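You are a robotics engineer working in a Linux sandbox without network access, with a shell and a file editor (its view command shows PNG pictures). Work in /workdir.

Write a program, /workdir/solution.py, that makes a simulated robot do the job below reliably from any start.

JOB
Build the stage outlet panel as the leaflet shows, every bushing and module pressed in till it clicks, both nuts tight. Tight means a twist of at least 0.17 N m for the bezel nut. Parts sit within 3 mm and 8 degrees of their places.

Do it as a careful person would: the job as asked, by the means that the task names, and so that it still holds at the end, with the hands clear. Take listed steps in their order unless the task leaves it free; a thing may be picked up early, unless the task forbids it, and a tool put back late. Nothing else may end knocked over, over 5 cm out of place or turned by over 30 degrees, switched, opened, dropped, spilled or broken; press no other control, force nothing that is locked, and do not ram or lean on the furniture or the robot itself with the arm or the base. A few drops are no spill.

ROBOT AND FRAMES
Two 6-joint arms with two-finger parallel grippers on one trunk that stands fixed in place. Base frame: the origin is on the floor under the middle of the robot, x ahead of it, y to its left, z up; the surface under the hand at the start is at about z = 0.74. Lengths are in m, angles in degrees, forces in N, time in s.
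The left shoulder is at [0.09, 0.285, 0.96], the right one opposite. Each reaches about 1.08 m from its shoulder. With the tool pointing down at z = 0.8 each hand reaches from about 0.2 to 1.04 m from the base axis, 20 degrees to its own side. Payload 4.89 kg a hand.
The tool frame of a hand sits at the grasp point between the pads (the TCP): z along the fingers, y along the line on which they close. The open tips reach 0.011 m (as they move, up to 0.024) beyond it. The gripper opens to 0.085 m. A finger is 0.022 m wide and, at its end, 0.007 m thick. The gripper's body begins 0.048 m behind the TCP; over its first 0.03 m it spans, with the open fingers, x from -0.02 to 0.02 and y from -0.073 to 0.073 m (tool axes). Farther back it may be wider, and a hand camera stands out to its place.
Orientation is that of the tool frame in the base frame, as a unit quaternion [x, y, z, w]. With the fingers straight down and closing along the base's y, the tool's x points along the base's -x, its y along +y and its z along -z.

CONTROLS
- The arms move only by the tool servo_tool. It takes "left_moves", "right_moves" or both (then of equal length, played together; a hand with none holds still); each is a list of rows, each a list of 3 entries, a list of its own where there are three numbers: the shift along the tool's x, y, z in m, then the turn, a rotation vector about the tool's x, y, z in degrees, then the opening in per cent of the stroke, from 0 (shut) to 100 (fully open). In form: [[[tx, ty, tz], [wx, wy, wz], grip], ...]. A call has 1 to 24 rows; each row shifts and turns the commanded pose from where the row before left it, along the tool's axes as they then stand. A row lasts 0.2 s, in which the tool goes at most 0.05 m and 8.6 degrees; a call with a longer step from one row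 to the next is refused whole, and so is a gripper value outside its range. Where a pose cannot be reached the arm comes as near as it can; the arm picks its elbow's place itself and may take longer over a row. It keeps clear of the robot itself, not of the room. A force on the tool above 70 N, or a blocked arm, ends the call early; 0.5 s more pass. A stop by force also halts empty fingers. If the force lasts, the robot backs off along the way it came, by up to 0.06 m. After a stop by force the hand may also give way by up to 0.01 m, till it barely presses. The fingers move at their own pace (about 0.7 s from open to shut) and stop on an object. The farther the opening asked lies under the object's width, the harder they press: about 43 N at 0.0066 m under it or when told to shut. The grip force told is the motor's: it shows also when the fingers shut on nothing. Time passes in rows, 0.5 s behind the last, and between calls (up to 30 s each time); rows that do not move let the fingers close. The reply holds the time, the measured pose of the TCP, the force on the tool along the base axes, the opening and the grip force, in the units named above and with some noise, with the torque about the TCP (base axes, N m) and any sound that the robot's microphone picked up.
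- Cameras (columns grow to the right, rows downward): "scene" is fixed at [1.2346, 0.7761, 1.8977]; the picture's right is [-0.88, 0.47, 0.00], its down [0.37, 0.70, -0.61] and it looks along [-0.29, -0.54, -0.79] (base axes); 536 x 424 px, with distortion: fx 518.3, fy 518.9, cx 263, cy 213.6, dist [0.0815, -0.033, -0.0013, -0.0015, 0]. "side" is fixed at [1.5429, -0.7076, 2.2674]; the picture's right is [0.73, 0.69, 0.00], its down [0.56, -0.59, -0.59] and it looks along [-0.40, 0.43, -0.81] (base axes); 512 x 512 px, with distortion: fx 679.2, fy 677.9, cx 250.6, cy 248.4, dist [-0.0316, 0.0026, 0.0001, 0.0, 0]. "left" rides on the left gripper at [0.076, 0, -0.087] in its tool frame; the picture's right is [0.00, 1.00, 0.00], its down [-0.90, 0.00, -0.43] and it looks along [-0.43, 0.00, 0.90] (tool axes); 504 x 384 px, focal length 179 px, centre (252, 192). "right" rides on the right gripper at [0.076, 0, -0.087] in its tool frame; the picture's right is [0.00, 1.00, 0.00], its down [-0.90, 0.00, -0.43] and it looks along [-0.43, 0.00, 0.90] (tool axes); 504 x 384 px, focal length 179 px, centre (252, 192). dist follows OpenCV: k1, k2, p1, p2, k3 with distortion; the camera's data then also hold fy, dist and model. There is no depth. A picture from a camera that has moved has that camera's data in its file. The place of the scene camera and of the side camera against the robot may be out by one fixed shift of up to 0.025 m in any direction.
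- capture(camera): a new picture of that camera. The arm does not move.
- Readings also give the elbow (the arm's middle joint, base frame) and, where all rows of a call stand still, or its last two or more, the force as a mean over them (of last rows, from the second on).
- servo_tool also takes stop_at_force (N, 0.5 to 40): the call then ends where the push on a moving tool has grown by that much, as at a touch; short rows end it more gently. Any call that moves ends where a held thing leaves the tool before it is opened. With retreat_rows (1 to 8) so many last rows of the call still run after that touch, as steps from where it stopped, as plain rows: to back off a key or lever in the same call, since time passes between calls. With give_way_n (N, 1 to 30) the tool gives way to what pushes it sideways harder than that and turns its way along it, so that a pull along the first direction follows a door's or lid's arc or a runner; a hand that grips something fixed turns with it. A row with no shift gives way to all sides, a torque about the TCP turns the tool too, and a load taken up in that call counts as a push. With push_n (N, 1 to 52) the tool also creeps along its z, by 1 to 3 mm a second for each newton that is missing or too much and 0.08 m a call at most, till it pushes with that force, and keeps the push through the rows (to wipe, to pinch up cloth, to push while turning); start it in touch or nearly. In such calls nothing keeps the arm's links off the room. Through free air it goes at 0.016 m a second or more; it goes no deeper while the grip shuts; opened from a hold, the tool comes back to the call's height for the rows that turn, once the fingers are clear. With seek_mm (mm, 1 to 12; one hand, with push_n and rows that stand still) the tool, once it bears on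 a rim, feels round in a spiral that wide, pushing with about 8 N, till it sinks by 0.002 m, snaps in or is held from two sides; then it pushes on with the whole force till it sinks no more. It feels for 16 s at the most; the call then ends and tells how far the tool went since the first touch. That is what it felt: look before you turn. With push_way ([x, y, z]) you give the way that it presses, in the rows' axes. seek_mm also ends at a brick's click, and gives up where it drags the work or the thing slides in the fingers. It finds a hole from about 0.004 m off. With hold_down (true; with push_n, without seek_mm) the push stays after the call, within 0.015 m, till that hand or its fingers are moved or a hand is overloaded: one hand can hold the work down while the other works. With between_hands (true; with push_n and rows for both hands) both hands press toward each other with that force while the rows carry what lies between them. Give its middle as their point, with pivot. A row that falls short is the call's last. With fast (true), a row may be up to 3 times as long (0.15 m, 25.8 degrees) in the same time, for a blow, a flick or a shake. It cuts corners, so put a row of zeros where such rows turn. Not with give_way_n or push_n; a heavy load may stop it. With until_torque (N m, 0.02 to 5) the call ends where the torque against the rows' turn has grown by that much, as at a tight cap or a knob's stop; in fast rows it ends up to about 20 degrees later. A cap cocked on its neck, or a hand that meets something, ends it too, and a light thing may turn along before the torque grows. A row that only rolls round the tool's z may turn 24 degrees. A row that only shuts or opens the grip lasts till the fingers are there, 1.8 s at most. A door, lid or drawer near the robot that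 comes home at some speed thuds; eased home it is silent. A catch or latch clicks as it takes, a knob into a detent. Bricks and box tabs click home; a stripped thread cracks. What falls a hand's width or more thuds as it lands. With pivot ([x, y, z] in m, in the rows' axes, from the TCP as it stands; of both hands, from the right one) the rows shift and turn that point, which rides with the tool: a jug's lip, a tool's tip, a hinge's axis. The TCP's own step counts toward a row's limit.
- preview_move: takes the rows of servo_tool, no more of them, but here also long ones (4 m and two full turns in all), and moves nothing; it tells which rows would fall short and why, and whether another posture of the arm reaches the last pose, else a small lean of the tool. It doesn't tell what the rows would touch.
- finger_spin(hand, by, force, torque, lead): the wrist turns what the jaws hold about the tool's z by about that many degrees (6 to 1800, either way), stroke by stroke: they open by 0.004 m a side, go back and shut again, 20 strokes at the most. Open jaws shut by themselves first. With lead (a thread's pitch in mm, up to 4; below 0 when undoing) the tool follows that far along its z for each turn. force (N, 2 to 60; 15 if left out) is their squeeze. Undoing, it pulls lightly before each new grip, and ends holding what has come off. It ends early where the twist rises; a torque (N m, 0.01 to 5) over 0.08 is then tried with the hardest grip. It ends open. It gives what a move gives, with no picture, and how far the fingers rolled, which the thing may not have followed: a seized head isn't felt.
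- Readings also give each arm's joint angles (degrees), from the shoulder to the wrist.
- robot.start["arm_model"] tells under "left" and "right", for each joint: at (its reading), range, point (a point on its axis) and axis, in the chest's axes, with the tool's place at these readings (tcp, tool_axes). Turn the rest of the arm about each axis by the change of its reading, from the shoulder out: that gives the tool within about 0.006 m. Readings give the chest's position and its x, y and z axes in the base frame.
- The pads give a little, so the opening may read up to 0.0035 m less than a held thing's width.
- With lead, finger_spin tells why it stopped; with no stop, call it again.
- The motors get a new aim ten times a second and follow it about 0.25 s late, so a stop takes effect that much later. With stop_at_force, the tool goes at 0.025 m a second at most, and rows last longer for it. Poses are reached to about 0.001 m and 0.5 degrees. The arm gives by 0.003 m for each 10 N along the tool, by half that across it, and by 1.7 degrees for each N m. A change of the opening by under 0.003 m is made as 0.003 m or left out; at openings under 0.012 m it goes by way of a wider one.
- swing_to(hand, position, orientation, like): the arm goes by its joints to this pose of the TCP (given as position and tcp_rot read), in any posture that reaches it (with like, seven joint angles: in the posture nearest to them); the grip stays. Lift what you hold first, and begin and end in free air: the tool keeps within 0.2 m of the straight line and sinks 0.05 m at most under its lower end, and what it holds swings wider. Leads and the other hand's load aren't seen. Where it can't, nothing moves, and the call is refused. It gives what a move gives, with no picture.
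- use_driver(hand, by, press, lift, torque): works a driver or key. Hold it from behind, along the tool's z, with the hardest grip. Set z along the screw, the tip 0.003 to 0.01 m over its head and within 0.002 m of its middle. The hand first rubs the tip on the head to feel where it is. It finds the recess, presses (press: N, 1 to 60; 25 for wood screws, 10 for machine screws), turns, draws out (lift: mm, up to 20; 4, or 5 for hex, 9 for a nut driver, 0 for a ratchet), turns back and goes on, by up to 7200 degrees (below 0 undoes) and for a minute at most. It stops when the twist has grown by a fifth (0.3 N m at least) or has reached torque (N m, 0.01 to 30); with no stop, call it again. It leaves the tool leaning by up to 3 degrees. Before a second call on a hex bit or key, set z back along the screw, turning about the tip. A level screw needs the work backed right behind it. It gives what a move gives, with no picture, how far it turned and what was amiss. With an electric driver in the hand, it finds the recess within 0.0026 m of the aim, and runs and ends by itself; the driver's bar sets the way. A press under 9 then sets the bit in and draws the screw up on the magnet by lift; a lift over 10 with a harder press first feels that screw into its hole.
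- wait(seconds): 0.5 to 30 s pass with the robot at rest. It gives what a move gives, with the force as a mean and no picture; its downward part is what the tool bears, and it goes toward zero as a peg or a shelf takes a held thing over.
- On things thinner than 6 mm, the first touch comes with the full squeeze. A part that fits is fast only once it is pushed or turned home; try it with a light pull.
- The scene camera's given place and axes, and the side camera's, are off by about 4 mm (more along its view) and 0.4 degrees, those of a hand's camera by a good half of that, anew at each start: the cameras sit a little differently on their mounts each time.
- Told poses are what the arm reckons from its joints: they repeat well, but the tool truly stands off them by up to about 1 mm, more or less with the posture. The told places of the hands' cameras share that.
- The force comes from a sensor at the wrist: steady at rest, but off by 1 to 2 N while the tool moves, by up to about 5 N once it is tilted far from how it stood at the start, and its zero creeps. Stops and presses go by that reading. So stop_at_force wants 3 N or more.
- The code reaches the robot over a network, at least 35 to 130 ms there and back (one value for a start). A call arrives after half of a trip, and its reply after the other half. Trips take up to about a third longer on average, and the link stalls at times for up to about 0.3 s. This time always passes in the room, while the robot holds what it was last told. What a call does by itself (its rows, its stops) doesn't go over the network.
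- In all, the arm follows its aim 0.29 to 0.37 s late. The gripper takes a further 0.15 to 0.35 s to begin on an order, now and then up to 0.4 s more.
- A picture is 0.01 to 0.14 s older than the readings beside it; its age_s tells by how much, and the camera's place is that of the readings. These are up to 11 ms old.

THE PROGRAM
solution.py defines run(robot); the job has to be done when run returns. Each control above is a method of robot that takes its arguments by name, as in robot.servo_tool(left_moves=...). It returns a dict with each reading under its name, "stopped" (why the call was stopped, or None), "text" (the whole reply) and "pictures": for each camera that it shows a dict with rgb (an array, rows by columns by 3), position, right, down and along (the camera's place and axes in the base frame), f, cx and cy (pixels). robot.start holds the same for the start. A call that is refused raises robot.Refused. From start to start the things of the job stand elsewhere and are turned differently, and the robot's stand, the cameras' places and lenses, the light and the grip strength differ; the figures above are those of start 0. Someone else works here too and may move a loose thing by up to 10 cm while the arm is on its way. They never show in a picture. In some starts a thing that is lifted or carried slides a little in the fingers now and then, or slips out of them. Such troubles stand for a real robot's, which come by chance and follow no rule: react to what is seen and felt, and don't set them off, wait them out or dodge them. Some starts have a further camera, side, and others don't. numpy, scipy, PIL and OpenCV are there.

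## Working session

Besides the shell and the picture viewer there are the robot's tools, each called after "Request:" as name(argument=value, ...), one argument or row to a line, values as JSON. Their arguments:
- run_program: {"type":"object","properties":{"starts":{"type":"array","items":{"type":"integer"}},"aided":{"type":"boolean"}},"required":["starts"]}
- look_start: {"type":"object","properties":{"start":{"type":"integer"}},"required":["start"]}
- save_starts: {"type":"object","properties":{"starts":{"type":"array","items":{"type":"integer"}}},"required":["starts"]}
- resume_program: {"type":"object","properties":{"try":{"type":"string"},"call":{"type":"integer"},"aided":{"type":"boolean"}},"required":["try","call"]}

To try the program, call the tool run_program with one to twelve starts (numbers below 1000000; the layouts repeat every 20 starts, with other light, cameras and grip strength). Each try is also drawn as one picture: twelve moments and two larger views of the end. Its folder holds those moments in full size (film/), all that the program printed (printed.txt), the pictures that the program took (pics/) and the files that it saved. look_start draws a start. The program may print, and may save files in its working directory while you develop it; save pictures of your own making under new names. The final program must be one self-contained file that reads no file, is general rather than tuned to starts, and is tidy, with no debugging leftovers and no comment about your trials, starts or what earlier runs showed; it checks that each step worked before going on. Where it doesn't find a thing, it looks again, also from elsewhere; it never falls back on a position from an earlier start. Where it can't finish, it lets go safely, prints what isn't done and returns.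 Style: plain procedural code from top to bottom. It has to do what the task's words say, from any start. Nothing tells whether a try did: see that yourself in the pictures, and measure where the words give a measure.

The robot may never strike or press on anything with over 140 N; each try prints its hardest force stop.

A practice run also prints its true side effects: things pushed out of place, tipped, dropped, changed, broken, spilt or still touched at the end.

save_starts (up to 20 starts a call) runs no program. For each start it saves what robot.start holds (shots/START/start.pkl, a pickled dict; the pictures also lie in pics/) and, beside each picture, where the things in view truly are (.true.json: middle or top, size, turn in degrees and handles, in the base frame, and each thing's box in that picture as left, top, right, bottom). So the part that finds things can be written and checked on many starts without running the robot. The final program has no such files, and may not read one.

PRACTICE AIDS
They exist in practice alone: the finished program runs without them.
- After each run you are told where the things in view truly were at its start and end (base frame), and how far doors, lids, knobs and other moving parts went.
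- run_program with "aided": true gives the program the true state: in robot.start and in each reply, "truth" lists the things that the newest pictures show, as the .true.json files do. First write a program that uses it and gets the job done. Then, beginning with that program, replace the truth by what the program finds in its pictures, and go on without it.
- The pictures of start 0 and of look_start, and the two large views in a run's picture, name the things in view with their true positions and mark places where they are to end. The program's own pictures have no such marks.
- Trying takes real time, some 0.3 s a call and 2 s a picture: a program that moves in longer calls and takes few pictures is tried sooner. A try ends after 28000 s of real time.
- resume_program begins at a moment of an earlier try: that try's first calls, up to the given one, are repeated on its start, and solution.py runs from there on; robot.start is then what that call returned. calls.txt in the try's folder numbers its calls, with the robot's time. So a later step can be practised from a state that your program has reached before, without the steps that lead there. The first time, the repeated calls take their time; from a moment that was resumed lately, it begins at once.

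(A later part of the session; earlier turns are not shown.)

```bash
cd /workdir && cat src/30_fit.py src/40_arms.py src/50_finding.py
```

```text
# ------------------------------------------------------------------ fitting models to pictures

def project(view, points):
    p = apply(inv(view["pose"]), points)
    return p[..., :2] / np.maximum(p[..., 2:], 1.0) * view["f"] + view["centre"]


def on_plane(view, pixels, z):
    ways = np.c_[(np.atleast_2d(pixels) - view["centre"]) / view["f"], np.ones(len(np.atleast_2d(pixels)))]
    ways = ways @ view["pose"][:3, :3].T
    eye = view["pose"][:3, 3]
    return eye + ways * (z - eye[2]) / np.minimum(ways[:, 2:], -0.05)


def sample(image, pixels):
    pixels = np.asarray(pixels, np.float32)
    flat = pixels.reshape(len(pixels), -1, 2)
    found = cv2.remap(image, flat[..., 0], flat[..., 1], cv2.INTER_CUBIC, borderMode=cv2.BORDER_REPLICATE)
    return found.reshape(pixels.shape[:-1] + image.shape[2:])


def in_sight(view, points, others=()):
    """Which points lie in the picture, clear of the gripper and of other things."""
    pixels = project(view, points)
    seen = ((pixels > 5) & (pixels < np.array(view["rgb"].shape[1::-1]) - 6)).all(1)
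    for model, pose in list(view["covers"]) + list(others):
        seen &= ~hidden(model, pose, points, view["pose"][:3, 3], 1.0)
    return seen


def visible_edges(view, model, pose, others=(), step=2.0):
    """Points on the model's edges that the camera can see, and their tangents, in the model's frame."""
    eye = apply(inv(pose), view["pose"][:3, 3])
    points, tangents = [], []
    for prism in model:
        shape, a, b, z0, z1, x, y, role = prism
        if role == "plain":
            continue
        ring, along = outline(prism, step if max(a, b) < 50 else 2 * step)
        for z in {z0, z1}:
            points.append(np.c_[ring, np.full(len(ring), z)])
            tangents.append(np.c_[along, np.zeros(len(ring))])
        if role == "solid":
            if shape == "round":
                bearing = np.arctan2(eye[1] - y, eye[0] - x)
                t = bearing + np.array([-1, 1]) * np.arccos(a / max(a, 2 * np.hypot(eye[0] - x, eye[1] - y)))
                posts = np.c_[np.cos(t), np.sin(t)] * a / 2
            else:
                posts = np.array([[a, b], [a, -b], [-a, b], [-a, -b]]) / 2
            for z in np.arange(z0 + step, z1 - step / 2, step):
                points.append(np.c_[posts + [x, y], np.full(len(posts), z)])
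                tangents.append(np.tile([0, 0, 1.0], (len(posts), 1)))
    points, tangents = np.vstack(points), np.vstack(tangents)
    seen = ~hidden(model, np.eye(4), points, eye) & in_sight(view, apply(pose, points), others)
    return points[seen], tangents[seen]


def edge_normals(view, pose, points, tangents):
    pixels = project(view, apply(pose, points))
    along = project(view, apply(pose, points + 0.1 * tangents)) - pixels
    along /= norm(along, axis=1, keepdims=True) + 1e-9
    return pixels, along[:, ::-1] * [1, -1]


def match_edges(view, pose, points, tangents, reach):
    """The picture's edges next to the model's: their pixels, normals and weights."""
    pixels, normals = edge_normals(view, pose, points, tangents)
    steps = np.arange(-reach - 1, reach + 1.01, 0.5)
    slope = sample(view["slope"][0], pixels[:, None] + steps[:, None] * normals[:, None]) * normals[:, None, :1]
    slope += sample(view["slope"][1], pixels[:, None] + steps[:, None] * normals[:, None]) * normals[:, None, 1:]
    slope = norm(slope, axis=2)
    peaks = (slope[:, 1:-1] >= slope[:, :-2]) & (slope[:, 1:-1] > slope[:, 2:])
    best = np.argmax(peaks * slope[:, 1:-1] * np.exp(-(steps[1:-1] / reach) ** 2 * 1.5), axis=1)
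    rows = np.arange(len(points))
    before, peak, after = slope[rows, best], slope[rows, best + 1], slope[rows, best + 2]
    offset = steps[best + 1] + 0.25 * np.clip((after - before) / np.maximum(2 * peak - before - after, 1e-6), -1, 1)
    found = pixels + offset[:, None] * normals
    weights = peaks[rows, best] * peak ** 2 / (peak ** 2 + 10.0 ** 2)
    # Edges that run close together blur into one, so they count for less.
    apart = pixels[None] - pixels[:, None]
    across = abs((apart * normals[:, None]).sum(2))
    crowded = (norm(apart, axis=2) < 3.2) & (across > 0.7) & (across < 2.6) & (abs(normals @ normals.T) > 0.92)
    return found, normals, weights * np.where(crowded.any(1), 0.25, 1.0)


def solve(misses, weights, spreads, start, scale):
    """Robust least squares on misses(x), with x held near zero by its spreads."""
    x, spreads = np.array(start, float), np.array(spreads, float)
    free = np.flatnonzero(spreads)
    base = misses(x)
    slopes = np.stack([(misses(x + 0.01 * np.eye(len(x))[i]) - base) / 0.01 for i in free], axis=1)
    step = np.zeros(len(free))
    for _ in range(5):
        w = weights / (1 + ((base + slopes @ step) / scale) ** 2)
        normal = slopes.T @ (slopes * w[:, None]) + np.diag(spreads[free] ** -2)
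        step = -np.linalg.solve(normal, slopes.T @ (w * base) + x[free] / spreads[free] ** 2)
    x[free] += step
    return x


def fit(views, model, pose, spreads, others=(), reaches=(4, 3, 2, 1.5, 1.5)):
    """Refines a pose on the edges in the views. Gives the pose and the share of edges that agree."""
    x = np.zeros(6)
    for reach in reaches:
        now, matches = pose @ twist(x), []
        for view in views:
            points, tangents = visible_edges(view, model, now, others)
            if len(points) > 8:
                matches.append((view, points) + match_edges(view, now, points, tangents, reach))
        if not matches:
            return pose, 0.0

        def misses(step):
            return np.concatenate([((project(v, apply(pose @ twist(step), p)) - found) * normals).sum(1)
                                   for v, p, found, normals, _ in matches])

        weights = np.concatenate([m[4] for m in matches])
        x = solve(misses, weights, spreads, x, reach / 3)
    return pose @ twist(x), float(np.mean((abs(misses(x)) < 0.9) & (weights > 0.08)))


# ------------------------------------------------------------------ arms

SIDE = {"left": 1, "right": -1}
OTHER = {"left": "right", "right": "left"}
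DOWN = np.diag([-1.0, 1, -1, 1])
MOUNT = np.array([[0, -0.903, -0.43, 76], [1, 0, 0, 0], [0, -0.43, 0.903, -87], [0, 0, 0, 1]])
state = {}


def fingertip(opening):
    """How far the fingers reach beyond the tool's origin."""
    return np.sqrt(57.5 ** 2 - (opening / 2 - 5.7) ** 2) - 33


def gripper(opening):
    tip = fingertip(opening)
    return ([disc(75, -200, -65)] + [block(22, 7.5, tip - 38, tip, 0, s * (opening / 2 + 3.75)) for s in BOTH]
            + [block(39, 31, -65, tip - 38, 0, s * (opening / 2 + 16)) for s in BOTH])


def raised(pose, by):
    return frame((0, 0, by)) @ pose


def tool_pose(x, y, z, yaw=0.0, lean_x=0.0, lean_y=0.0):
    """The tool pointing down, turned by yaw, with its fingers leaning toward +x and +y."""
    return twist([x, y, z, lean_y, -lean_x, 0]) @ frame((0, 0, 0), yaw) @ DOWN


def arm_posture(hand, pose):
    """The bearing of the arm's plane, how far the arm is stretched, and its links as (end, end, radius)."""
    side = SIDE[hand]
    shoulder = np.array([60, 420 * side, 960.0])
    wrist = pose[:3, 3] - 242 * pose[:3, 2]
    way = wrist - shoulder
    bearing = np.arctan2(way[1], way[0]) + side * np.arcsin(134 / max(134, norm(way[:2])))
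    ahead = np.array([np.cos(bearing), np.sin(bearing), 0])
    across = np.array([-ahead[1], ahead[0], 0])
    link = np.cross(pose[:3, 2], across)
    inward = -side * across
    cuff = wrist - 134 * inward - 100 * link / norm(link)
    out, up = (cuff - shoulder) @ ahead, cuff[2] - shoulder[2]
    stretch = np.hypot(out, up)
    rise = np.arctan2(up, out) + np.arccos(min(1, (425 ** 2 + stretch ** 2 - 392 ** 2) / (2 * 425 * stretch)))
    elbow = shoulder + 425 * (ahead * np.cos(rise) + [0, 0, np.sin(rise)])
    links = [(shoulder + 138 * inward, elbow + 138 * inward, 55), (elbow + 138 * inward, elbow, 60), (elbow, cuff, 42),
             (cuff, cuff + 134 * inward, 45), (cuff + 134 * inward, wrist, 45)]
    return np.degrees(bearing), stretch, links


def tool_coordinates(hand, pose):
    """The arguments of tool_pose, with the yaw counted the way that the wrist can turn."""
    axis = pose[:3, 2]
    lean = axis[:2] / (norm(axis[:2]) + 1e-9) * np.degrees(np.arctan2(norm(axis[:2]), -axis[2]))
    yaw = yaw_of(twist([0, 0, 0, -lean[1], lean[0], 0]) @ pose @ DOWN)
    bearing = arm_posture(hand, pose)[0]
    return np.array([*pose[:3, 3], bearing + wrap(yaw - bearing), *lean])


def between(hand, start, end, step, turn):
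    """Poses along the straight way from start to end."""
    a, b = tool_coordinates(hand, start), tool_coordinates(hand, end)
    count = int(max(norm((b - a)[:3]) / step, (abs(b[3] - a[3]) + norm((b - a)[4:])) / turn)) + 1
    return [tool_pose(*q) for q in np.linspace(a, b, count + 1)]


def note(reply):
    state["readings"].update(reply)
    state["heard"] += " " + str(reply.get("heard") or "")
    return reply


def tool(hand):
    """The measured pose of the tool."""
    pose = frame(np.array(state["readings"][hand + "_position"]) * 1000)
    pose[:3, :3] = Rotation.from_quat(state["readings"][hand + "_tcp_rot"]).as_matrix()
    return pose


def opening_of(hand):
    return state["readings"][hand + "_opening"] * 1000


def force_on(hand):
    return np.array(state["readings"][hand + "_ft_force"])


def move(hand, *poses, opening=None, step=40.0, turn=8.0, still=0, **options):
    """Takes the tool through the poses. Tells whether something stopped it."""
    if opening is not None:
        state["grip"][hand] = float(np.clip(opening / 0.85, 0, 100))
    way = [state["aim"][hand]]
    for pose in poses:
        way += between(hand, way[-1], pose, step, turn)[1:]
    way += [way[-1]] * (still if poses else max(still, 1))
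    steps = [inv(a) @ b for a, b in zip(way, way[1:])]
    rows = [[(s[:3, 3] / 1000).tolist(), Rotation.from_matrix(s[:3, :3]).as_rotvec(degrees=True).tolist(),
             state["grip"][hand]] for s in steps]
    for first in range(0, len(rows), 24):
        reply = note(state["robot"].servo_tool(**{hand + "_moves": rows[first:first + 24]}, **options))
        if reply["stopped"] or "push_n" in options:
            state["aim"][hand] = tool(hand)
            return bool(reply["stopped"])
    state["aim"][hand] = way[-1]
    return False


def settle(hand):
    """In free air: draws the reckoned aim toward where the tool has come to rest."""
    aim, now = tool_coordinates(hand, state["aim"][hand]), tool_coordinates(hand, tool(hand))
    state["aim"][hand] = tool_pose(*(aim + (1.0 if norm(now - aim) > 3 else 0.4) * (now - aim)))


def look(hand):
    """Takes a picture with a hand's camera."""
    picture = note(state["robot"].capture(camera=hand))["pictures"][hand]
    told = frame(np.array(picture["position"]) * 1000)
    told[:3, :3] = np.c_[picture["right"], picture["down"], picture["along"]]
    return make_view(hand, picture["rgb"], told, picture["f"], (picture["cx"], picture["cy"]), tool(hand), opening_of(hand))


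def make_view(hand, rgb, told, f, centre, at, opening):
    smooth = cv2.GaussianBlur(rgb.astype(np.float32), (0, 0), 0.6)
    return {"hand": hand, "rgb": rgb, "told": told, "pose": told @ state["mount"][hand], "f": f, "tool": at,
            "centre": np.array(centre) - 0.5, "covers": [(gripper(opening), at)], "opening": opening,
            "slope": [cv2.Scharr(smooth, -1, 1, 0) / 32, cv2.Scharr(smooth, -1, 0, 1) / 32]}


# ------------------------------------------------------------------ finding things

CELL = 2.0


def ramp(value, nil, full):
    return np.clip((value - nil) / (full - nil), 0, 1)


def colours(view):
    """How much each pixel looks like each colour, judged against the green table top."""
    if "colours" in view:
        return view["colours"]
    rows, columns = view["rgb"].shape[:2]
    pixels = np.mgrid[1.5:rows:4, 1.5:columns:4][::-1].transpose(1, 2, 0)
    rays = np.dstack([(pixels - view["centre"]) / view["f"], np.ones(pixels.shape[:2])]).reshape(-1, 3)
    covered = np.any([hidden(model, pose, apply(view["pose"], 400 * rays), view["pose"][:3, 3], 3.0)
                      for model, pose in view["covers"]], axis=0)
    free = cv2.resize(np.float32(~covered).reshape(pixels.shape[:2]), (columns, rows))
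    logs = np.log(cv2.GaussianBlur(view["rgb"].astype(np.float32), (0, 0), 0.7) + 12)
    green, warm, light = logs @ np.float32([-0.5, 1, -0.5]), logs @ np.float32([1, 0, -1]), logs.mean(2)
    if view["hand"] not in state["table colour"]:
        table = (free > 0.9) & (green > np.percentile(green[free > 0.9], 60))
        state["table colour"][view["hand"]] = np.median(green[table]), np.median(warm[table])
    green, warm = green - state["table colour"][view["hand"]][0], warm - state["table colour"][view["hand"]][1]
    table = free * ramp(green, -0.06, -0.03) * ramp(abs(warm), 0.15, 0.08) * ramp(light, 4.0, 4.4) + 1e-4
    light = light - cv2.blur(cv2.blur(light * table, (81, 81)), (81, 81)) / cv2.blur(cv2.blur(table, (81, 81)), (81, 81))
    thing = np.maximum(ramp(green, -0.035, -0.085), ramp(light, -0.7, -1.0))
    grey = thing * ramp(abs(warm - 0.03), 0.4, 0.2)
    hue = green / np.maximum(warm, 0.1)
    view["colours"] = {
        "free": free, "any": thing, "grey": grey, "pale": grey * ramp(light, -0.5, -0.2), "dark": grey * ramp(light, -0.05, -0.4),
        "blue": ramp(warm, -0.15, -0.4), "orange": ramp(warm, 0.5, 0.8) * ramp(abs(hue + 0.15), 0.18, 0.1),
        "red": ramp(warm, 0.2, 0.5) * ramp(hue, -0.25, -0.35), "brass": ramp(warm, 0.2, 0.45) * ramp(hue, -0.05, 0.03)}
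    return view["colours"]


def plan_view(views, colour, xs, ys, z):
    """How much the views agree on the colour at each place of a level. Where none shows it, anything may be."""
    points = np.dstack([*np.meshgrid(xs, ys, indexing="ij"), np.full((len(xs), len(ys)), z)])
    total, weights = 1e-15 * (colour == "any"), 1e-15
    for view in views:
        pixels, way = np.float32(project(view, points)), view["pose"][:3, 3] - points
        weight = cv2.remap(colours(view)["free"], pixels, None, cv2.INTER_LINEAR) * (way[..., 2] / (way ** 2).sum(2)) ** 3
        total = total + weight * cv2.remap(colours(view)[colour], pixels, None, cv2.INTER_LINEAR)
        weights = weights + weight
    return np.float32(total / weights)


def stencil(model, z, size):
    """Weights that count for a colour just within a level cut through the model, and against it just outside."""
    steps = np.arange(-size, size + 1) * CELL
    points = np.dstack([*np.meshgrid(steps, steps, indexing="ij"), np.full((len(steps),) * 2, z)])
    gap, whole = [distance(m, np.eye(4), points.reshape(-1, 3)).reshape(points.shape[:2]) for m in (
        [p[:3] + (z - 50, z + 50) + p[5:] for p in model if p[3] < z < p[4] and p[7] in roles]
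        for roles in (("solid", "plain", "hole"), ("solid", "plain")))]
    inside, outside = ramp(gap, 0.5, -1.5), ramp(gap, 0.5, 3) * ramp(gap, 10, 6)
    holes, outside = outside * (whole < 0), outside * (whole >= 0)
    outside += holes * min(8, outside.sum() / (holes.sum() + 1e-9))
    border = inside * ramp(gap, -10, -6)
    return np.float32((inside / inside.sum() + border / border.sum()) / 2 - outside / outside.sum())


def candidates(views, kind, middle, reach, count):
    """The likeliest places of a kind of thing within reach of the middle, as (score, pose)."""
    model, colour, levels, yaws = LOOKS[kind]
    size = int((max(np.hypot(p[1], p[2]) for p in model) / 2 + 10) / CELL)
    xs, ys = [m + CELL * np.arange(-int(r / CELL) - size, int(r / CELL) + size + 1) for m, r in zip(middle, reach)]
    plan = np.min([plan_view(views, colour, xs, ys, middle[2] + z) for z in levels], axis=0)
    weights = stencil(model, np.mean(levels), size)
    scores = np.array([cv2.filter2D(plan, -1, cv2.warpAffine(weights, cv2.getRotationMatrix2D(
        (size, size), float(yaw), 1), weights.shape))[size:-size, size:-size] for yaw in yaws])
    best, xs, ys, found = scores.max(0), xs[size:-size], ys[size:-size], []
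    for _ in range(count):
        i, j = np.unravel_index(np.argmax(best), best.shape)
        found.append((best[i, j], frame((xs[i], ys[j], middle[2]), yaws[scores[:, i, j].argmax()])))
        best[np.hypot(xs[:, None] - xs[i], ys - ys[j]) < 22] = -1
    return found


def calibrate(hand, views, box):
    """Finds how the camera sits on the hand from views of the box all round. Gives the box's pose."""
    model, x = MODELS["box"], np.zeros(12)
    for reach in (7, 6, 5, 4, 3, 2, 2, 1.5, 1.5):
        matches = []
        for view in views:
            points, tangents = visible_edges(view, model, box @ twist(x[6:]))
            matches.append((view, points) + match_edges(view, box @ twist(x[6:]), points, tangents, reach))

        def misses(step):
            return np.concatenate([((project({**v, "pose": v["told"] @ twist(step[:6])}, apply(box @ twist(step[6:]), p))
                                     - found) * normals).sum(1) for v, p, found, normals, _ in matches])

        x = solve(misses, 0.1 * np.concatenate([m[4] for m in matches]), [3] * 3 + [0.3] * 3 + [9, 9, 9, 0, 0, 5], x, reach / 3)
        state["mount"][hand] = twist(x[:6])
        for view in views:
            view["pose"] = view["told"] @ state["mount"][hand]
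    return box @ twist(x[6:])
```

```bash
cd /workdir && cat src/60_planning.py
```

```text
# ------------------------------------------------------------------ planning

def skin(model, step):
    """Points over a model's surface, for checking what it would touch."""
    points = []
    for prism in model:
        if prism[7] in ("solid", "plain"):
            ring = outline(prism, step if max(prism[1:3]) < 30 else 2 * step)[0]
            if prism[0] == "block":
                ring = np.vstack([ring] + [[prism[5] + s * prism[1] / 2, prism[6] + t * prism[2] / 2] for s in BOTH for t in BOTH])
            for z in np.linspace(prism[3], prism[4], 2 + min(5, int((prism[4] - prism[3]) / 6))):
                points.append(np.c_[ring, np.full(len(ring), z)])
    return np.vstack(points)


def hand_skin(opening):
    return skin(gripper(opening) + [block(36, 42, -110, -76, 78)], 4.0)


def room(points, skip=None):
    """How far the points keep from the table and from everything known on it, up to 30."""
    gap = min(30, points[:, 2].min() - state["table"])
    for thing in state["things"]:
        if thing is not skip:
            model = MODELS[thing["kind"]]
            local = apply(inv(thing["pose"]), points)
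            bounds = np.max([[abs(p[5]) + p[1] / 2, abs(p[6]) + p[2] / 2, p[4]] for p in model], axis=0) + gap
            near = (abs(local[:, :2]) < bounds[:2]).all(1) & (local[:, 2] < bounds[2])
            if near.any():
                gap = min(gap, distance(model, thing["pose"], points[near]).min())
    return gap


def strain(hand, pose):
    """How awkward a pose is for the arm; infinite where it is out of reach or too near the leaflet."""
    bearing, stretch, links = arm_posture(hand, pose)
    turn = abs(tool_coordinates(hand, pose)[3] - bearing)
    if stretch > 808 or turn > 165 or min(b[2] - radius for _, b, radius in links) < state["table"] + 70:
        return np.inf
    gap = 99
    for leaflet in things("leaflet"):
        points = np.linspace([link[0] for link in links], [link[1] for link in links], 20)
        gaps = distance(MODELS["leaflet"], leaflet["pose"], points.reshape(-1, 3)).reshape(20, -1)
        gap = (gaps - [link[2] for link in links]).min()
    return np.inf if gap < 42 else 2 * ramp(stretch, 760, 808) + 3 * ramp(gap, 90, 42) + ramp(turn, 60, 165)


def things(kind):
    return [thing for thing in state["things"] if thing["kind"] == kind]


def holds(kind):
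    """The ways to hold a kind of thing, as (the tool's pose in the thing's frame, width, pitch)."""
    found = []
    for x, y, z, yaw, width in HOLDS[kind]:
        for pitch in (0, 8, -8, 15, -15, 22, -22, 30, -30, 38, -38, 46, -46):
            # A pitched pad reaches lowest at one corner, so that corner is brought nearer to the middle.
            shift = np.clip(pitch / 4, -5, 5)
            lift = (11 - abs(shift)) * np.sin(np.radians(abs(pitch)))
            pose = frame((x, y, z + lift), yaw) @ tool_pose(0, 0, 0, 0, pitch) @ frame((-shift, 0, -fingertip(width)))
            found.append((pose, width, pitch))
    return found


def hold_cost(hand, thing, pose, hold, margin):
    """The cost of a hold on a thing that stands at a pose, and the best of the poses that are alike."""
    grasp, width, pitch = hold
    best, points = (np.inf, pose), hand_skin(width + 2 * margin)
    for turn in ALIKE.get(thing["kind"], [0]):
        at = pose @ frame((0, 0, 0), turn) @ grasp
        cost = abs(pitch) / 15 + strain(hand, at) / 2 if at[2, 2] < -0.5 else np.inf
        if cost < best[0]:
            cost += strain(hand, raised(at, max(30, state["table"] + STUD_TOP + 15 - pose[2, 3]))) / 2
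        if cost < best[0]:
            gap = room(apply(raised(at, 3), points), thing)
            cost += np.inf if gap < 1 else 4 * ramp(gap, 4, 1)
        if cost < best[0]:
            best = cost, pose @ frame((0, 0, 0), turn)
    return best


def plan_carry(thing, start, end, upright=False):
    """The best hand and hold to take a thing from one pose to another: (cost, hand, hold, start, end)."""
    best = np.inf, None, None, start, end
    for hold in holds(thing["kind"]):
        for hand in SIDE:
            if 2 * abs(hold[2]) / 15 < best[0] and not (upright and hold[2]):
                late, there = hold_cost(hand, thing, end, hold, 2)
                if late < best[0]:
                    early, here = hold_cost(hand, thing, start, hold, 4)
                    if early + late < best[0]:
                        best = early + late, hand, hold, here, there
    return best


def free_spots(thing, yaw):
    """Places on the table where a thing can be set down for a new hold, the roomiest first."""
    box, points = things("box")[0]["pose"], skin(MODELS[thing["kind"]], 8.0)
    spots = [frame((box[0, 3] + x, box[1, 3] + y, state["table"]), yaw)
             for x in range(-180, 60, 30) for y in range(-400, 401, 40)]
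    others = np.vstack([apply(t["pose"], skin(MODELS[t["kind"]], 8.0)) for t in state["things"] if t is not thing])
    others = others[others[:, 2] < state["table"] + 60]
    half = abs(points[:, :2]).max(0)
    spots = [s for s in spots if (abs(apply(inv(s), others)[:, :2]) - half).max(1).min() > 22
             and (abs(apply(inv(box), s[:3, 3])[:2]) > (70, 120)).any()]
    return sorted(spots, key=lambda s: norm(s[:3, 3] - thing["pose"][:3, 3]) + 2 * norm(s[:3, 3] - box[:3, 3]))


def plan(thing, goal):
    """The next carry on a thing's way to its goal, and whether it ends there."""
    upright = thing["kind"] == "nut"
    direct = plan_carry(thing, thing["pose"], goal, upright)
    best = direct[0], direct, True
    if direct[0] > 10:
        for spot in free_spots(thing, yaw_of(goal))[:30:2]:
            first = plan_carry(thing, thing["pose"], spot)
            if first[0] + 2 < best[0]:
                cost = first[0] + plan_carry(thing, spot, goal, upright)[0] + 2
                best = min(best, (cost, first, False), key=lambda option: option[0])
    return best[1], best[2]


def travel(hand, goal, opening=None):
    """Takes the tool to a pose over everything in the way, with the other arm out of the way."""
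    if state["active"] not in (hand, None):
        park(state["active"])
    state["active"] = hand
    start, held = state["aim"][hand], state["held"]
    points = hand_skin(max(opening or 0, opening_of(hand)))
    if held:
        points = np.vstack([points, apply(held["in hand"], skin(MODELS[held["kind"]], 5.0))])
    for via in ([], [tool_pose(790, 220 * SIDE[hand], 0)]):
        for level in min(start[2, 3], goal[2, 3]) + np.arange(0, 400, 15):
            way = [raised(pose, max(0, level - pose[2, 3])) for pose in [start] + via + [goal]]
            poses = [pose for a, b in zip(way, way[1:]) for pose in between(hand, a, b, 12, 8)]
            need = min(10, 2 + 0.1 * norm(goal[:2, 3] - start[:2, 3]))
            if all(room(apply(p, points), held) > need for p in poses) and all(strain(hand, p) < np.inf for p in poses[1:-1]):
                stopped = move(hand, *way, goal, opening=opening, step=25 if held else 45, still=2)
                settle(hand)
                if stopped or norm(tool(hand)[:3, 3] - goal[:3, 3]) > 6:
                    raise Trouble("the %s arm did not get where it was sent" % hand)
                return
    raise Trouble("the %s arm has no clear way" % hand)


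def park(hand):
    state["active"] = hand
    travel(hand, tool_pose(700, 450 * SIDE[hand], 1060))
    state["active"] = None


class Trouble(Exception):
    pass
```

```bash
cd /workdir && cat src/70_steps.py; cat dev/log.py dev/x1.py; cat tools/mk.py
```

```text
# ------------------------------------------------------------------ looking

COUNTS = {"bezel": 1, "strip": 2, "power plate": 1, "audio plate": 1, "data plate": 1, "power module": 2,
          "data module": 2, "nut": 2, "bushing": 3, "audio module": 4}


def look_from(hand, x, y, z, yaw=0, lean_x=0, lean_y=0):
    """A picture from near a pose given as for the left hand; the right hand takes its mirror image."""
    side = SIDE[hand]
    for aside in range(0, 200, 15):
        pose = tool_pose(x, side * (y + aside), z + aside / 3, side * yaw, lean_x, side * lean_y)
        if strain(hand, pose) < 3.5 and room(apply(pose, hand_skin(85))) > 20:
            break
    travel(hand, pose, 85)
    return look(hand)


def is_vacant(kind, pose, skip=None):
    """Whether no other known thing takes up that place."""
    points = apply(pose, skin(MODELS[kind][:1], 5.0) * [0.7, 0.7, 1])
    for other in state["things"]:
        if other is not skip and (kind, other["kind"]) != ("strip", "rack"):
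            prism = MODELS[other["kind"]][0]
            flat = frame(other["pose"][:3, 3], yaw_of(other["pose"]))
            if prism_distance(prism[:3] + (-99, 199) + prism[5:], apply(inv(flat), points)).min() < 0:
                return False
    return True


def survey():
    """Finds the leaflet and the box, calibrates both cameras on the box and lists the parts."""
    views = []
    for hand in SIDE:
        move(hand, raised(tool(hand), max(0, 1120 - tool(hand)[2, 3])), tool_pose(740, 330 * SIDE[hand], 1100), still=2)
        views.append(look(hand))
    foot = candidates(views, "leaflet", (560, 0, state["table"]), (130, 250), 1)[0][1]
    state["things"].append({"kind": "leaflet", "pose": foot @ twist([100, 0, 5, 0, 60, 0])})
    for hand in ("right", "left"):
        round_box = [look_from(hand, 820, 80, 960)]
        score, box = candidates(round_box, "box", (850, 0, state["table"]), (150, 200), 1)[0]
        if not things("box"):
            state["things"].append({"kind": "box", "pose": box})
        x, y, z = box[0, 3], SIDE[hand] * box[1, 3], box[2, 3] + 140
        for place in ((x - 15, y + 90, z, 90), (x + 5, y + 50, z, 0, 12), (x - 15, y + 20, z, -90, 0, -25),
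                      (x - 65, y + 40, z, -150), (x - 15, y + 20, z, -150, 25, -10)):
            round_box.append(look_from(hand, *place))
        state["box"][hand] = calibrate(hand, round_box, box)
        views += round_box[:3] + [look_from(hand, *place) for place in (
            (960, 300, 920, 0, 12), (830, 330, 930), (690, 330, 930), (760, 120, 930))]
    state["table"] = np.mean([box[2, 3] for box in state["box"].values()])
    things("box")[0]["pose"] = state["box"]["left"]
    for kind, count in COUNTS.items():
        for score, pose in candidates(views[2:], kind, (850, 0, state["table"]), (330, 560), count + 12):
            if score > 0.35 and len(things(kind)) < count and is_vacant(kind, pose):
                pose = raised(pose, 5.5 * (kind == "strip"))
                near = sorted(views[2:], key=lambda view: norm(view["pose"][:3, 3] - pose[:3, 3]))[:4]
                state["things"].append({"kind": kind, "pose": fit(near, MODELS[kind], pose, (3, 3, 0, 0, 0, 3))[0]})
    strips = [strip["pose"] for strip in things("strip")]
    state["things"].append({"kind": "rack", "pose": frame(np.mean(strips, axis=0)[:3, 3] - [0, 0, 6], yaw_of(strips[0]))})


def around(thing):
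    """The models and poses of the things near one."""
    return [(MODELS[t["kind"]], t["pose"]) for t in state["things"]
            if t is not thing and norm(t["pose"][:3, 3] - thing["pose"][:3, 3]) < 200]


MARKS = {
    "power module": (-1, MODELS["power module"][2:]),
    "data module": (-1, [block(6, 12.3, 0, 40, 0.5), block(3, 5, 0, 40, 4.5)]),
    "audio module": (1, [disc(2.7, 0, 40, x, y) for x, y in ((-1.5, -3.8), (-1.5, 3.8), (3.8, 0))]),
}


def read_face(view, kind, pose):
    """Turns a module's pose to agree with the marks on its face."""
    sign, marks = MARKS[kind]
    steps = np.arange(-12, 12.1, 0.25)
    grid = np.dstack([*np.meshgrid(steps, steps, indexing="ij"), np.full((len(steps),) * 2, 32.5)])
    face = sample(view["rgb"][..., 2 if kind == "data module" else 0].astype(np.float32), project(view, apply(pose, grid)))
    grid = grid[6:-6, 6:-6]
    within = np.float32(ramp(norm(grid[..., :2], axis=2), 7.5, 6.5) if kind == "audio module" else norm(grid[..., :2], axis=2) < 10.5)
    turns, scores = np.arange(-180, 180, {"audio module": 1, "power module": 90, "data module": 180}[kind]), []
    for turn in turns:
        points = apply(frame((0, 0, 0), -turn), grid.reshape(-1, 3))
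        drawn = np.max([ramp(prism_distance(mark, points), 0.7, -0.7) for mark in marks], axis=0).reshape(within.shape)
        drawn = (drawn - np.average(drawn, weights=within)) * within
        scores.append(cv2.matchTemplate(face, np.float32(sign * drawn / norm(drawn)), cv2.TM_CCORR).max())
    return pose @ frame((0, 0, 0), turns[np.argmax(scores)])


def locate(thing, views):
    """Brings a loose thing's pose up to date. Tells whether it was found where it was expected."""
    kind, model = thing["kind"], MODELS[thing["kind"]]
    spreads = (2, 2, 0.3, 0, 0, 0 if model[0][0] == "round" else 3)
    if kind == "strip":
        spreads = (2, 2, 0.3, 2, 0, 3)
    pose, share = fit(views, model, thing["pose"], spreads, around(thing))
    if share > 0.5 and norm(pose[:3, 3] - thing["pose"][:3, 3]) < 4:
        thing["pose"] = pose
        return True
    return False


def search(hand, thing):
    """Looks round for a thing that is not where it was."""
    kind, (x, y) = thing["kind"], thing["pose"][:2, 3]
    views = []
    for dx, dy in ((40, 0), (-40, 40), (90, -30)):
        views.append(look_from(hand, min(x + dx, 900), SIDE[hand] * y + dy, 940, 0, 10))
        for score, pose in candidates(views, kind, (x, y, state["table"]), (150, 150), 8):
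            if score > 0.45 and is_vacant(kind, pose, thing):
                thing["pose"] = fit(views, MODELS[kind], pose, (3, 3, 0, 0, 0, 3))[0]
                return
    raise Trouble("a %s is not to be found" % kind)


# ------------------------------------------------------------------ handling

def viewpoint(hand, at, thing, opening):
    """A pose like the one given from which the camera looks along the fingers at the thing."""
    model = MODELS[thing["kind"]]
    middle = apply(inv(at) @ thing["pose"], [0, 0, model[0][4]])
    for shift in (76, 55, 35, 15, 0):
        for back in max(40, max(model[0][1:3]) - 40) + np.arange(0, 100, 15):
            pose = at @ frame(middle - [shift, 0, back])
            if room(apply(pose, hand_skin(opening))) > 10 and strain(hand, pose) < np.inf:
                return pose
    return raised(at, 40)


def pick(thing, hand, hold):
    """Takes a thing and lifts it a little. Tells whether the hand has it."""
    kind, (grasp, width, _) = thing["kind"], hold
    travel(hand, viewpoint(hand, thing["pose"] @ grasp, thing, width + 8), max(width + 8, 14))
    views = [look(hand)]
    if not locate(thing, views):
        search(hand, thing)
        return False
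    if kind in MARKS:
        before, thing["pose"] = thing["pose"], read_face(views[0], kind, thing["pose"])
        if abs(yaw_of(inv(before) @ thing["pose"])) > 10:
            return False
    top = max(p[4] for p in MODELS[kind]) - HOLDS[kind][0][2]
    travel(hand, raised(thing["pose"] @ grasp, top + 6))
    views.append(look(hand))
    if not (locate(thing, views[1:]) and locate(thing, views)):
        search(hand, thing)
        return False
    if move(hand, thing["pose"] @ grasp, step=5, still=1, stop_at_force=8):
        move(hand, raised(tool(hand), 30))
        return False
    move(hand, opening=max(0, width - 9), still=2)
    thing["in hand"] = inv(tool(hand)) @ thing["pose"]
    # The fingers have centred it.
    thing["in hand"][1, 3] = inv(grasp)[1, 3]
    if abs(opening_of(hand) - width + 1) > 3:
        move(hand, opening=width + 8, still=2)
        move(hand, raised(tool(hand), top + 10))
        return False
    state["held"] = thing
    move(hand, raised(state["aim"][hand], 20), step=10, still=1)
    settle(hand)
    return check_hold(hand, look(hand))


def check_hold(hand, view):
    """Measures how the held thing sits in the fingers. Tells whether it is still there."""
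    thing = state["held"]
    model = MODELS[thing["kind"]]
    if opening_of(hand) < state["grip"][hand] * 0.85 + 1.2:
        state["held"] = None
        return False
    thing["pose"] = view["tool"] @ thing["in hand"]
    pose, share = fit([view], model, thing["pose"], (0.7, 0.7, 0.15, 0.7, 0.7, 0 if model[0][0] == "round" else 1.5), around(thing))
    thing["pose"], thing["in hand"] = pose, inv(view["tool"]) @ pose
    view["covers"].append((model, pose))
    return True


def carry_to(hand, pose, **options):
    return move(hand, pose @ inv(state["held"]["in hand"]), **options)


def height_over(hand, goal):
    return (tool(hand) @ state["held"]["in hand"])[2, 3] - goal[2, 3]


def release(hand, width):
    thing = state["held"]
    thing["pose"] = tool(hand) @ thing["in hand"]
    move(hand, opening=max(13, width + 4), still=2)
    state["held"] = None
    move(hand, raised(state["aim"][hand], 25), step=8, still=1)
    settle(hand)


def insert(hand, thing, base, place):
    """Puts the held thing into its place on another. Tells whether it went in."""
    kind, depth = thing["kind"], DEPTHS[thing["kind"]]
    if base["kind"] == "box":
        base["pose"] = state["box"][hand]
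    views = []
    for height in (30, 3):
        travel(hand, raised(base["pose"] @ place, depth + height) @ inv(thing["in hand"]))
        views.append(look(hand))
        if not check_hold(hand, views[-1]):
            return False
        base["pose"] = fit(views, MODELS[base["kind"]], base["pose"], (1, 1, 0.2, 0, 0, 0.5), around(base))[0]
    goal = base["pose"] @ place
    offsets = [(0, 0)] + [(r * np.cos(t), r * np.sin(t)) for r in (0.7, 1.4, 2.1)
                          for t in np.linspace(0, 2 * np.pi, int(r * 9), endpoint=False)]
    for x, y in offsets:
        aim = goal @ frame((x, y, 0))
        carry_to(hand, raised(aim, depth + 2), still=1)
        settle(hand)
        carry_to(hand, raised(aim, depth - 4), step=1.5, still=1)
        if height_over(hand, goal) < depth - 2.2 or kind == "nut":
            break
    else:
        return False
    if kind == "nut":
        return screw(hand)
    carry_to(hand, raised(aim, -1), step=3, still=1)
    if kind == "bushing" or kind in MARKS:
        state["heard"] = ""
        for _ in range(9):
            move(hand, raised(state["aim"][hand], -3), step=3, still=1)
            if "snap" in state["heard"] or force_on(hand)[2] > 48:
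                break
        move(hand, tool(hand), step=5, still=1)
    return True


def mount(kind, base, place):
    """Takes a loose thing of a kind to its place on another."""
    for _ in range(6):
        goal = base["pose"] @ place
        loose = [t for t in things(kind) if not t.get("placed")]
        thing = min(loose, key=lambda t: plan_carry(t, t["pose"], goal)[0] + norm(t["pose"][:3, 3] - goal[:3, 3]) / 100)
        (cost, hand, hold, start, end), last = plan(thing, goal)
        if hand is None:
            raise Trouble("no hold on the " + kind)
        thing["pose"] = start
        if not pick(thing, hand, hold):
            continue
        if not last:
            travel(hand, raised(end, 15) @ inv(thing["in hand"]))
            if check_hold(hand, look(hand)):
                carry_to(hand, raised(end, -0.5), step=4, still=1)
                release(hand, hold[1])
                thing["pose"] = end
        elif insert(hand, thing, base, inv(base["pose"]) @ end):
            release(hand, hold[1])
            thing["placed"] = True
            thing["pose"] = frame((*thing["pose"][:2, 3], (base["pose"] @ place)[2, 3]), yaw_of(thing["pose"]))
            locate(thing, [look(hand)])
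            return thing
        elif state["held"]:
            raise Trouble("the %s does not go in" % kind)
    raise Trouble("the %s is not in" % kind)


def run(robot):
    state.update({"robot": robot, "readings": dict(robot.start), "heard": "", "things": [], "table": 740.0, "box": {},
                  "table colour": {}, "held": None, "active": None, "grip": {hand: 100.0 for hand in SIDE},
                  "mount": {hand: np.eye(4) for hand in SIDE}})
    state["aim"] = {hand: tool(hand) for hand in SIDE}
    survey()
    build()


def build():
    box = things("box")[0]
    for y in (62, -62, 0):
        mount("bushing", box, frame((0, y, FLOOR - 8)))
    for y in (31, -31):
        mount("strip", box, frame((0, y, FLOOR)))
    for kind, y in (("data plate", 62), ("audio plate", 0), ("power plate", -62)):
        mount(kind, box, frame((0, y, RIM - 6)))
    for x in (36, -36):
        for y in (-14.5, 14.5):
            mount("audio module", things("audio plate")[0], frame((x, y, -12)))
    for name in ("data", "power"):
        for x in (36, -36):
            mount(name + " module", things(name + " plate")[0], frame((x, 0, -12)))
    mount("bezel", box, frame((0, 0, RIM + 4)))
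    for y in (-110, 110):
        mount("nut", box, frame((0, y, RIM + 14)))


# ================= development logging (not part of the final program)
import pickle as _pk, time as _time, traceback as _tb, sys as _sys, base64 as _b64, zlib as _zl
np.set_printoptions(precision=1,suppress=True,linewidth=200)
_D={'n':0,'views':[],'log':[],'snaps':{},'lines':[],'step':0}
_NAMES={'cable bushing':'bushing','barrier strip':'strip','power faceplate':'power plate','audio faceplate':'audio plate','data faceplate':'data plate','panel bezel':'bezel'}
def _p(*a): _D['lines'].append(' '.join(str(x) for x in a))
def _ps(T): return f"{T[:3,3]} y{yaw_of(T):.1f} t{tilt_of(T):.1f}"
def _six(T): return np.r_[T[:3,3],Rotation.from_matrix(T[:3,:3]).as_rotvec(degrees=True)]
def _truth(kind,pose):
    h=max(p[4] for p in MODELS[kind])/2; c=apply(pose,[0,0,h])
    ts=[t for t in state['readings'].get('truth') or [] if _NAMES.get(t['name'],t['name'])==kind]
    if not ts: return ''
    t=min(ts,key=lambda t:norm(np.array(t['centre'])*1000-c))
    return f" TRUE-est {np.array(t['centre'])*1000-c} yaw {t['yaw']-(0 if kind=='strip' else 90)} tilt {t['tilt']}"
_note=note
def note(r):
    _D['n']+=1; _D['log'].append({k:v for k,v in r.items() if k!='pictures'}|{'n':_D['n']})
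    return _note(r)
_KNOWN=('t:','left_','right_','chest','left joints allow','right joints allow')
def _line(tag,hand):
    r=state['readings']; extra=[l for l in r['text'].split('\n') if not l.startswith(_KNOWN)]
    q=tool_coordinates(hand,tool(hand)); e=q-tool_coordinates(hand,state['aim'][hand]); held=state['held']
    _p(f"  #{_D['n']} t{r['t']} {tag} {hand[0]} {q} e{e[:3]} F{force_on(hand)} T{r[hand+'_wrist_torque']} op {opening_of(hand):.1f}/{r[hand+'_grip_force']}",*extra,_truth(held['kind'],tool(hand)@held['in hand']) if held else '')
_move=move
def move(hand,*a,**k):
    o=_move(hand,*a,**k); _line(_sys._getframe(1).f_code.co_name,hand); return o
_look=look
def look(hand):
    v=_look(hand); v['n']=_D['n']
    _D['views'].append({k:v[k] for k in ('hand','told','pose','f','tool','opening','n')}|{'truth':state['readings'].get('truth'),'things':[dict(t) for t in state['things']],'held':state['held'] and dict(state['held'])})
    return v
_fit=fit
def fit(views,model,pose,*a,**k):
    T,q=_fit(views,model,pose,*a,**k); kind=([n for n in MODELS if MODELS[n] is model]+['?'])[0]
    who=_sys._getframe(1).f_code.co_name
    _p(f"    fit/{who} {kind} {[v.get('n') for v in views]} {_ps(T)} d{_six(inv(pose)@T)} q{q:.2f}"+(_truth(kind,T) if kind!='?' else ''))
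    _D.setdefault('fits',[]).append((who,kind,[v.get('n') for v in views],pose,T,q))
    return T,q
_plan=plan
def plan(thing,*a,**k):
    t0=_time.time(); o=_plan(thing,*a,**k); c=o[0]
    _p(f"PLAN {thing['kind']} at {_ps(thing['pose'])} cost {c[0]:.1f} {c[1]} last {o[1]} ({_time.time()-t0:.1f}s)",*([f"w{c[2][1]} pitch {c[2][2]}",tool_coordinates(c[1],c[3]@c[2][0]),tool_coordinates(c[1],c[4]@c[2][0])] if c[1] else []))
    return o
_mount=mount
def mount(kind,*a,**k):
    _D['step']+=1
    if _D['step']<_D.get('from',0): return True
    if _D['step']>_LAST: raise KeyboardInterrupt
    _D['snaps'][_D['step']]=(_D['n'],_pk.dumps({k:v for k,v in state.items() if k not in('robot','readings')}))
    _p(f"=== step {_D['step']} {kind} at call {_D['n']} real {_time.time()-_D['t0']:.0f}s")
    return _mount(kind,*a,**k)
_run=run
def run(robot):
    _D['t0']=_time.time()
    try:
        if _RESUME:
            _D['from'],_D['n'],s=_pk.loads(_zl.decompress(_b64.b64decode(_RESUME)))
            state.update(_pk.loads(s)); state.update(robot=robot,readings=dict(robot.start))
            (globals().get('experiment') or build)()
        else: _run(robot)
    except KeyboardInterrupt: pass
    except Exception as e:
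        _p(_tb.format_exc()); print('EXC',repr(e),'step',_D['step'])
    _p(f"END real {_time.time()-_D['t0']:.0f}s")
    open('log.txt','w').write('\n'.join(_D['lines'])+'\n'); _D['state']={k:v for k,v in state.items() if k not in('robot','readings')}
    _pk.dump(_D,open('log.pkl','wb'))
def screw(hand):
    look(hand)
    for by in (180,360,720,1440,1800):
        r=note(state['robot'].finger_spin(hand=hand,by=by,force=20,torque=0.25,lead=1.0)); _line('spin',hand); look(hand)
    raise Trouble('x')
"""mk.py [final] [resume=RUNDIR:STEP] [last=N] [extra=file]"""
import sys,glob,pickle,base64,zlib
o=dict((a.split('=')+[1])[:2] for a in sys.argv[1:])
s=''.join(open(f).read() for f in sorted(glob.glob('/workdir/src/*.py')))
if 'final' not in o:
    r=''
    if 'resume' in o:
        d,step=o['resume'].split(':'); D=pickle.load(open(glob.glob(f'/workdir/runs/{d}*/log.pkl')[0],'rb'))
        n,st=(D['n'],pickle.dumps(D['state'])) if step=='end' else D['snaps'][int(step)]
        r=base64.b64encode(zlib.compress(pickle.dumps((D['step'] if step=='end' else int(step),n,st)))).decode(); print('resume at call',n)
    s+=open('/workdir/dev/log.py').read()+f"_RESUME={r!r}\n_LAST={o.get('last',99)}\n"
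    if 'extra' in o: s+=open(o['extra']).read()
open('/workdir/solution.py','w').write(s); compile(s,'solution.py','exec')
```

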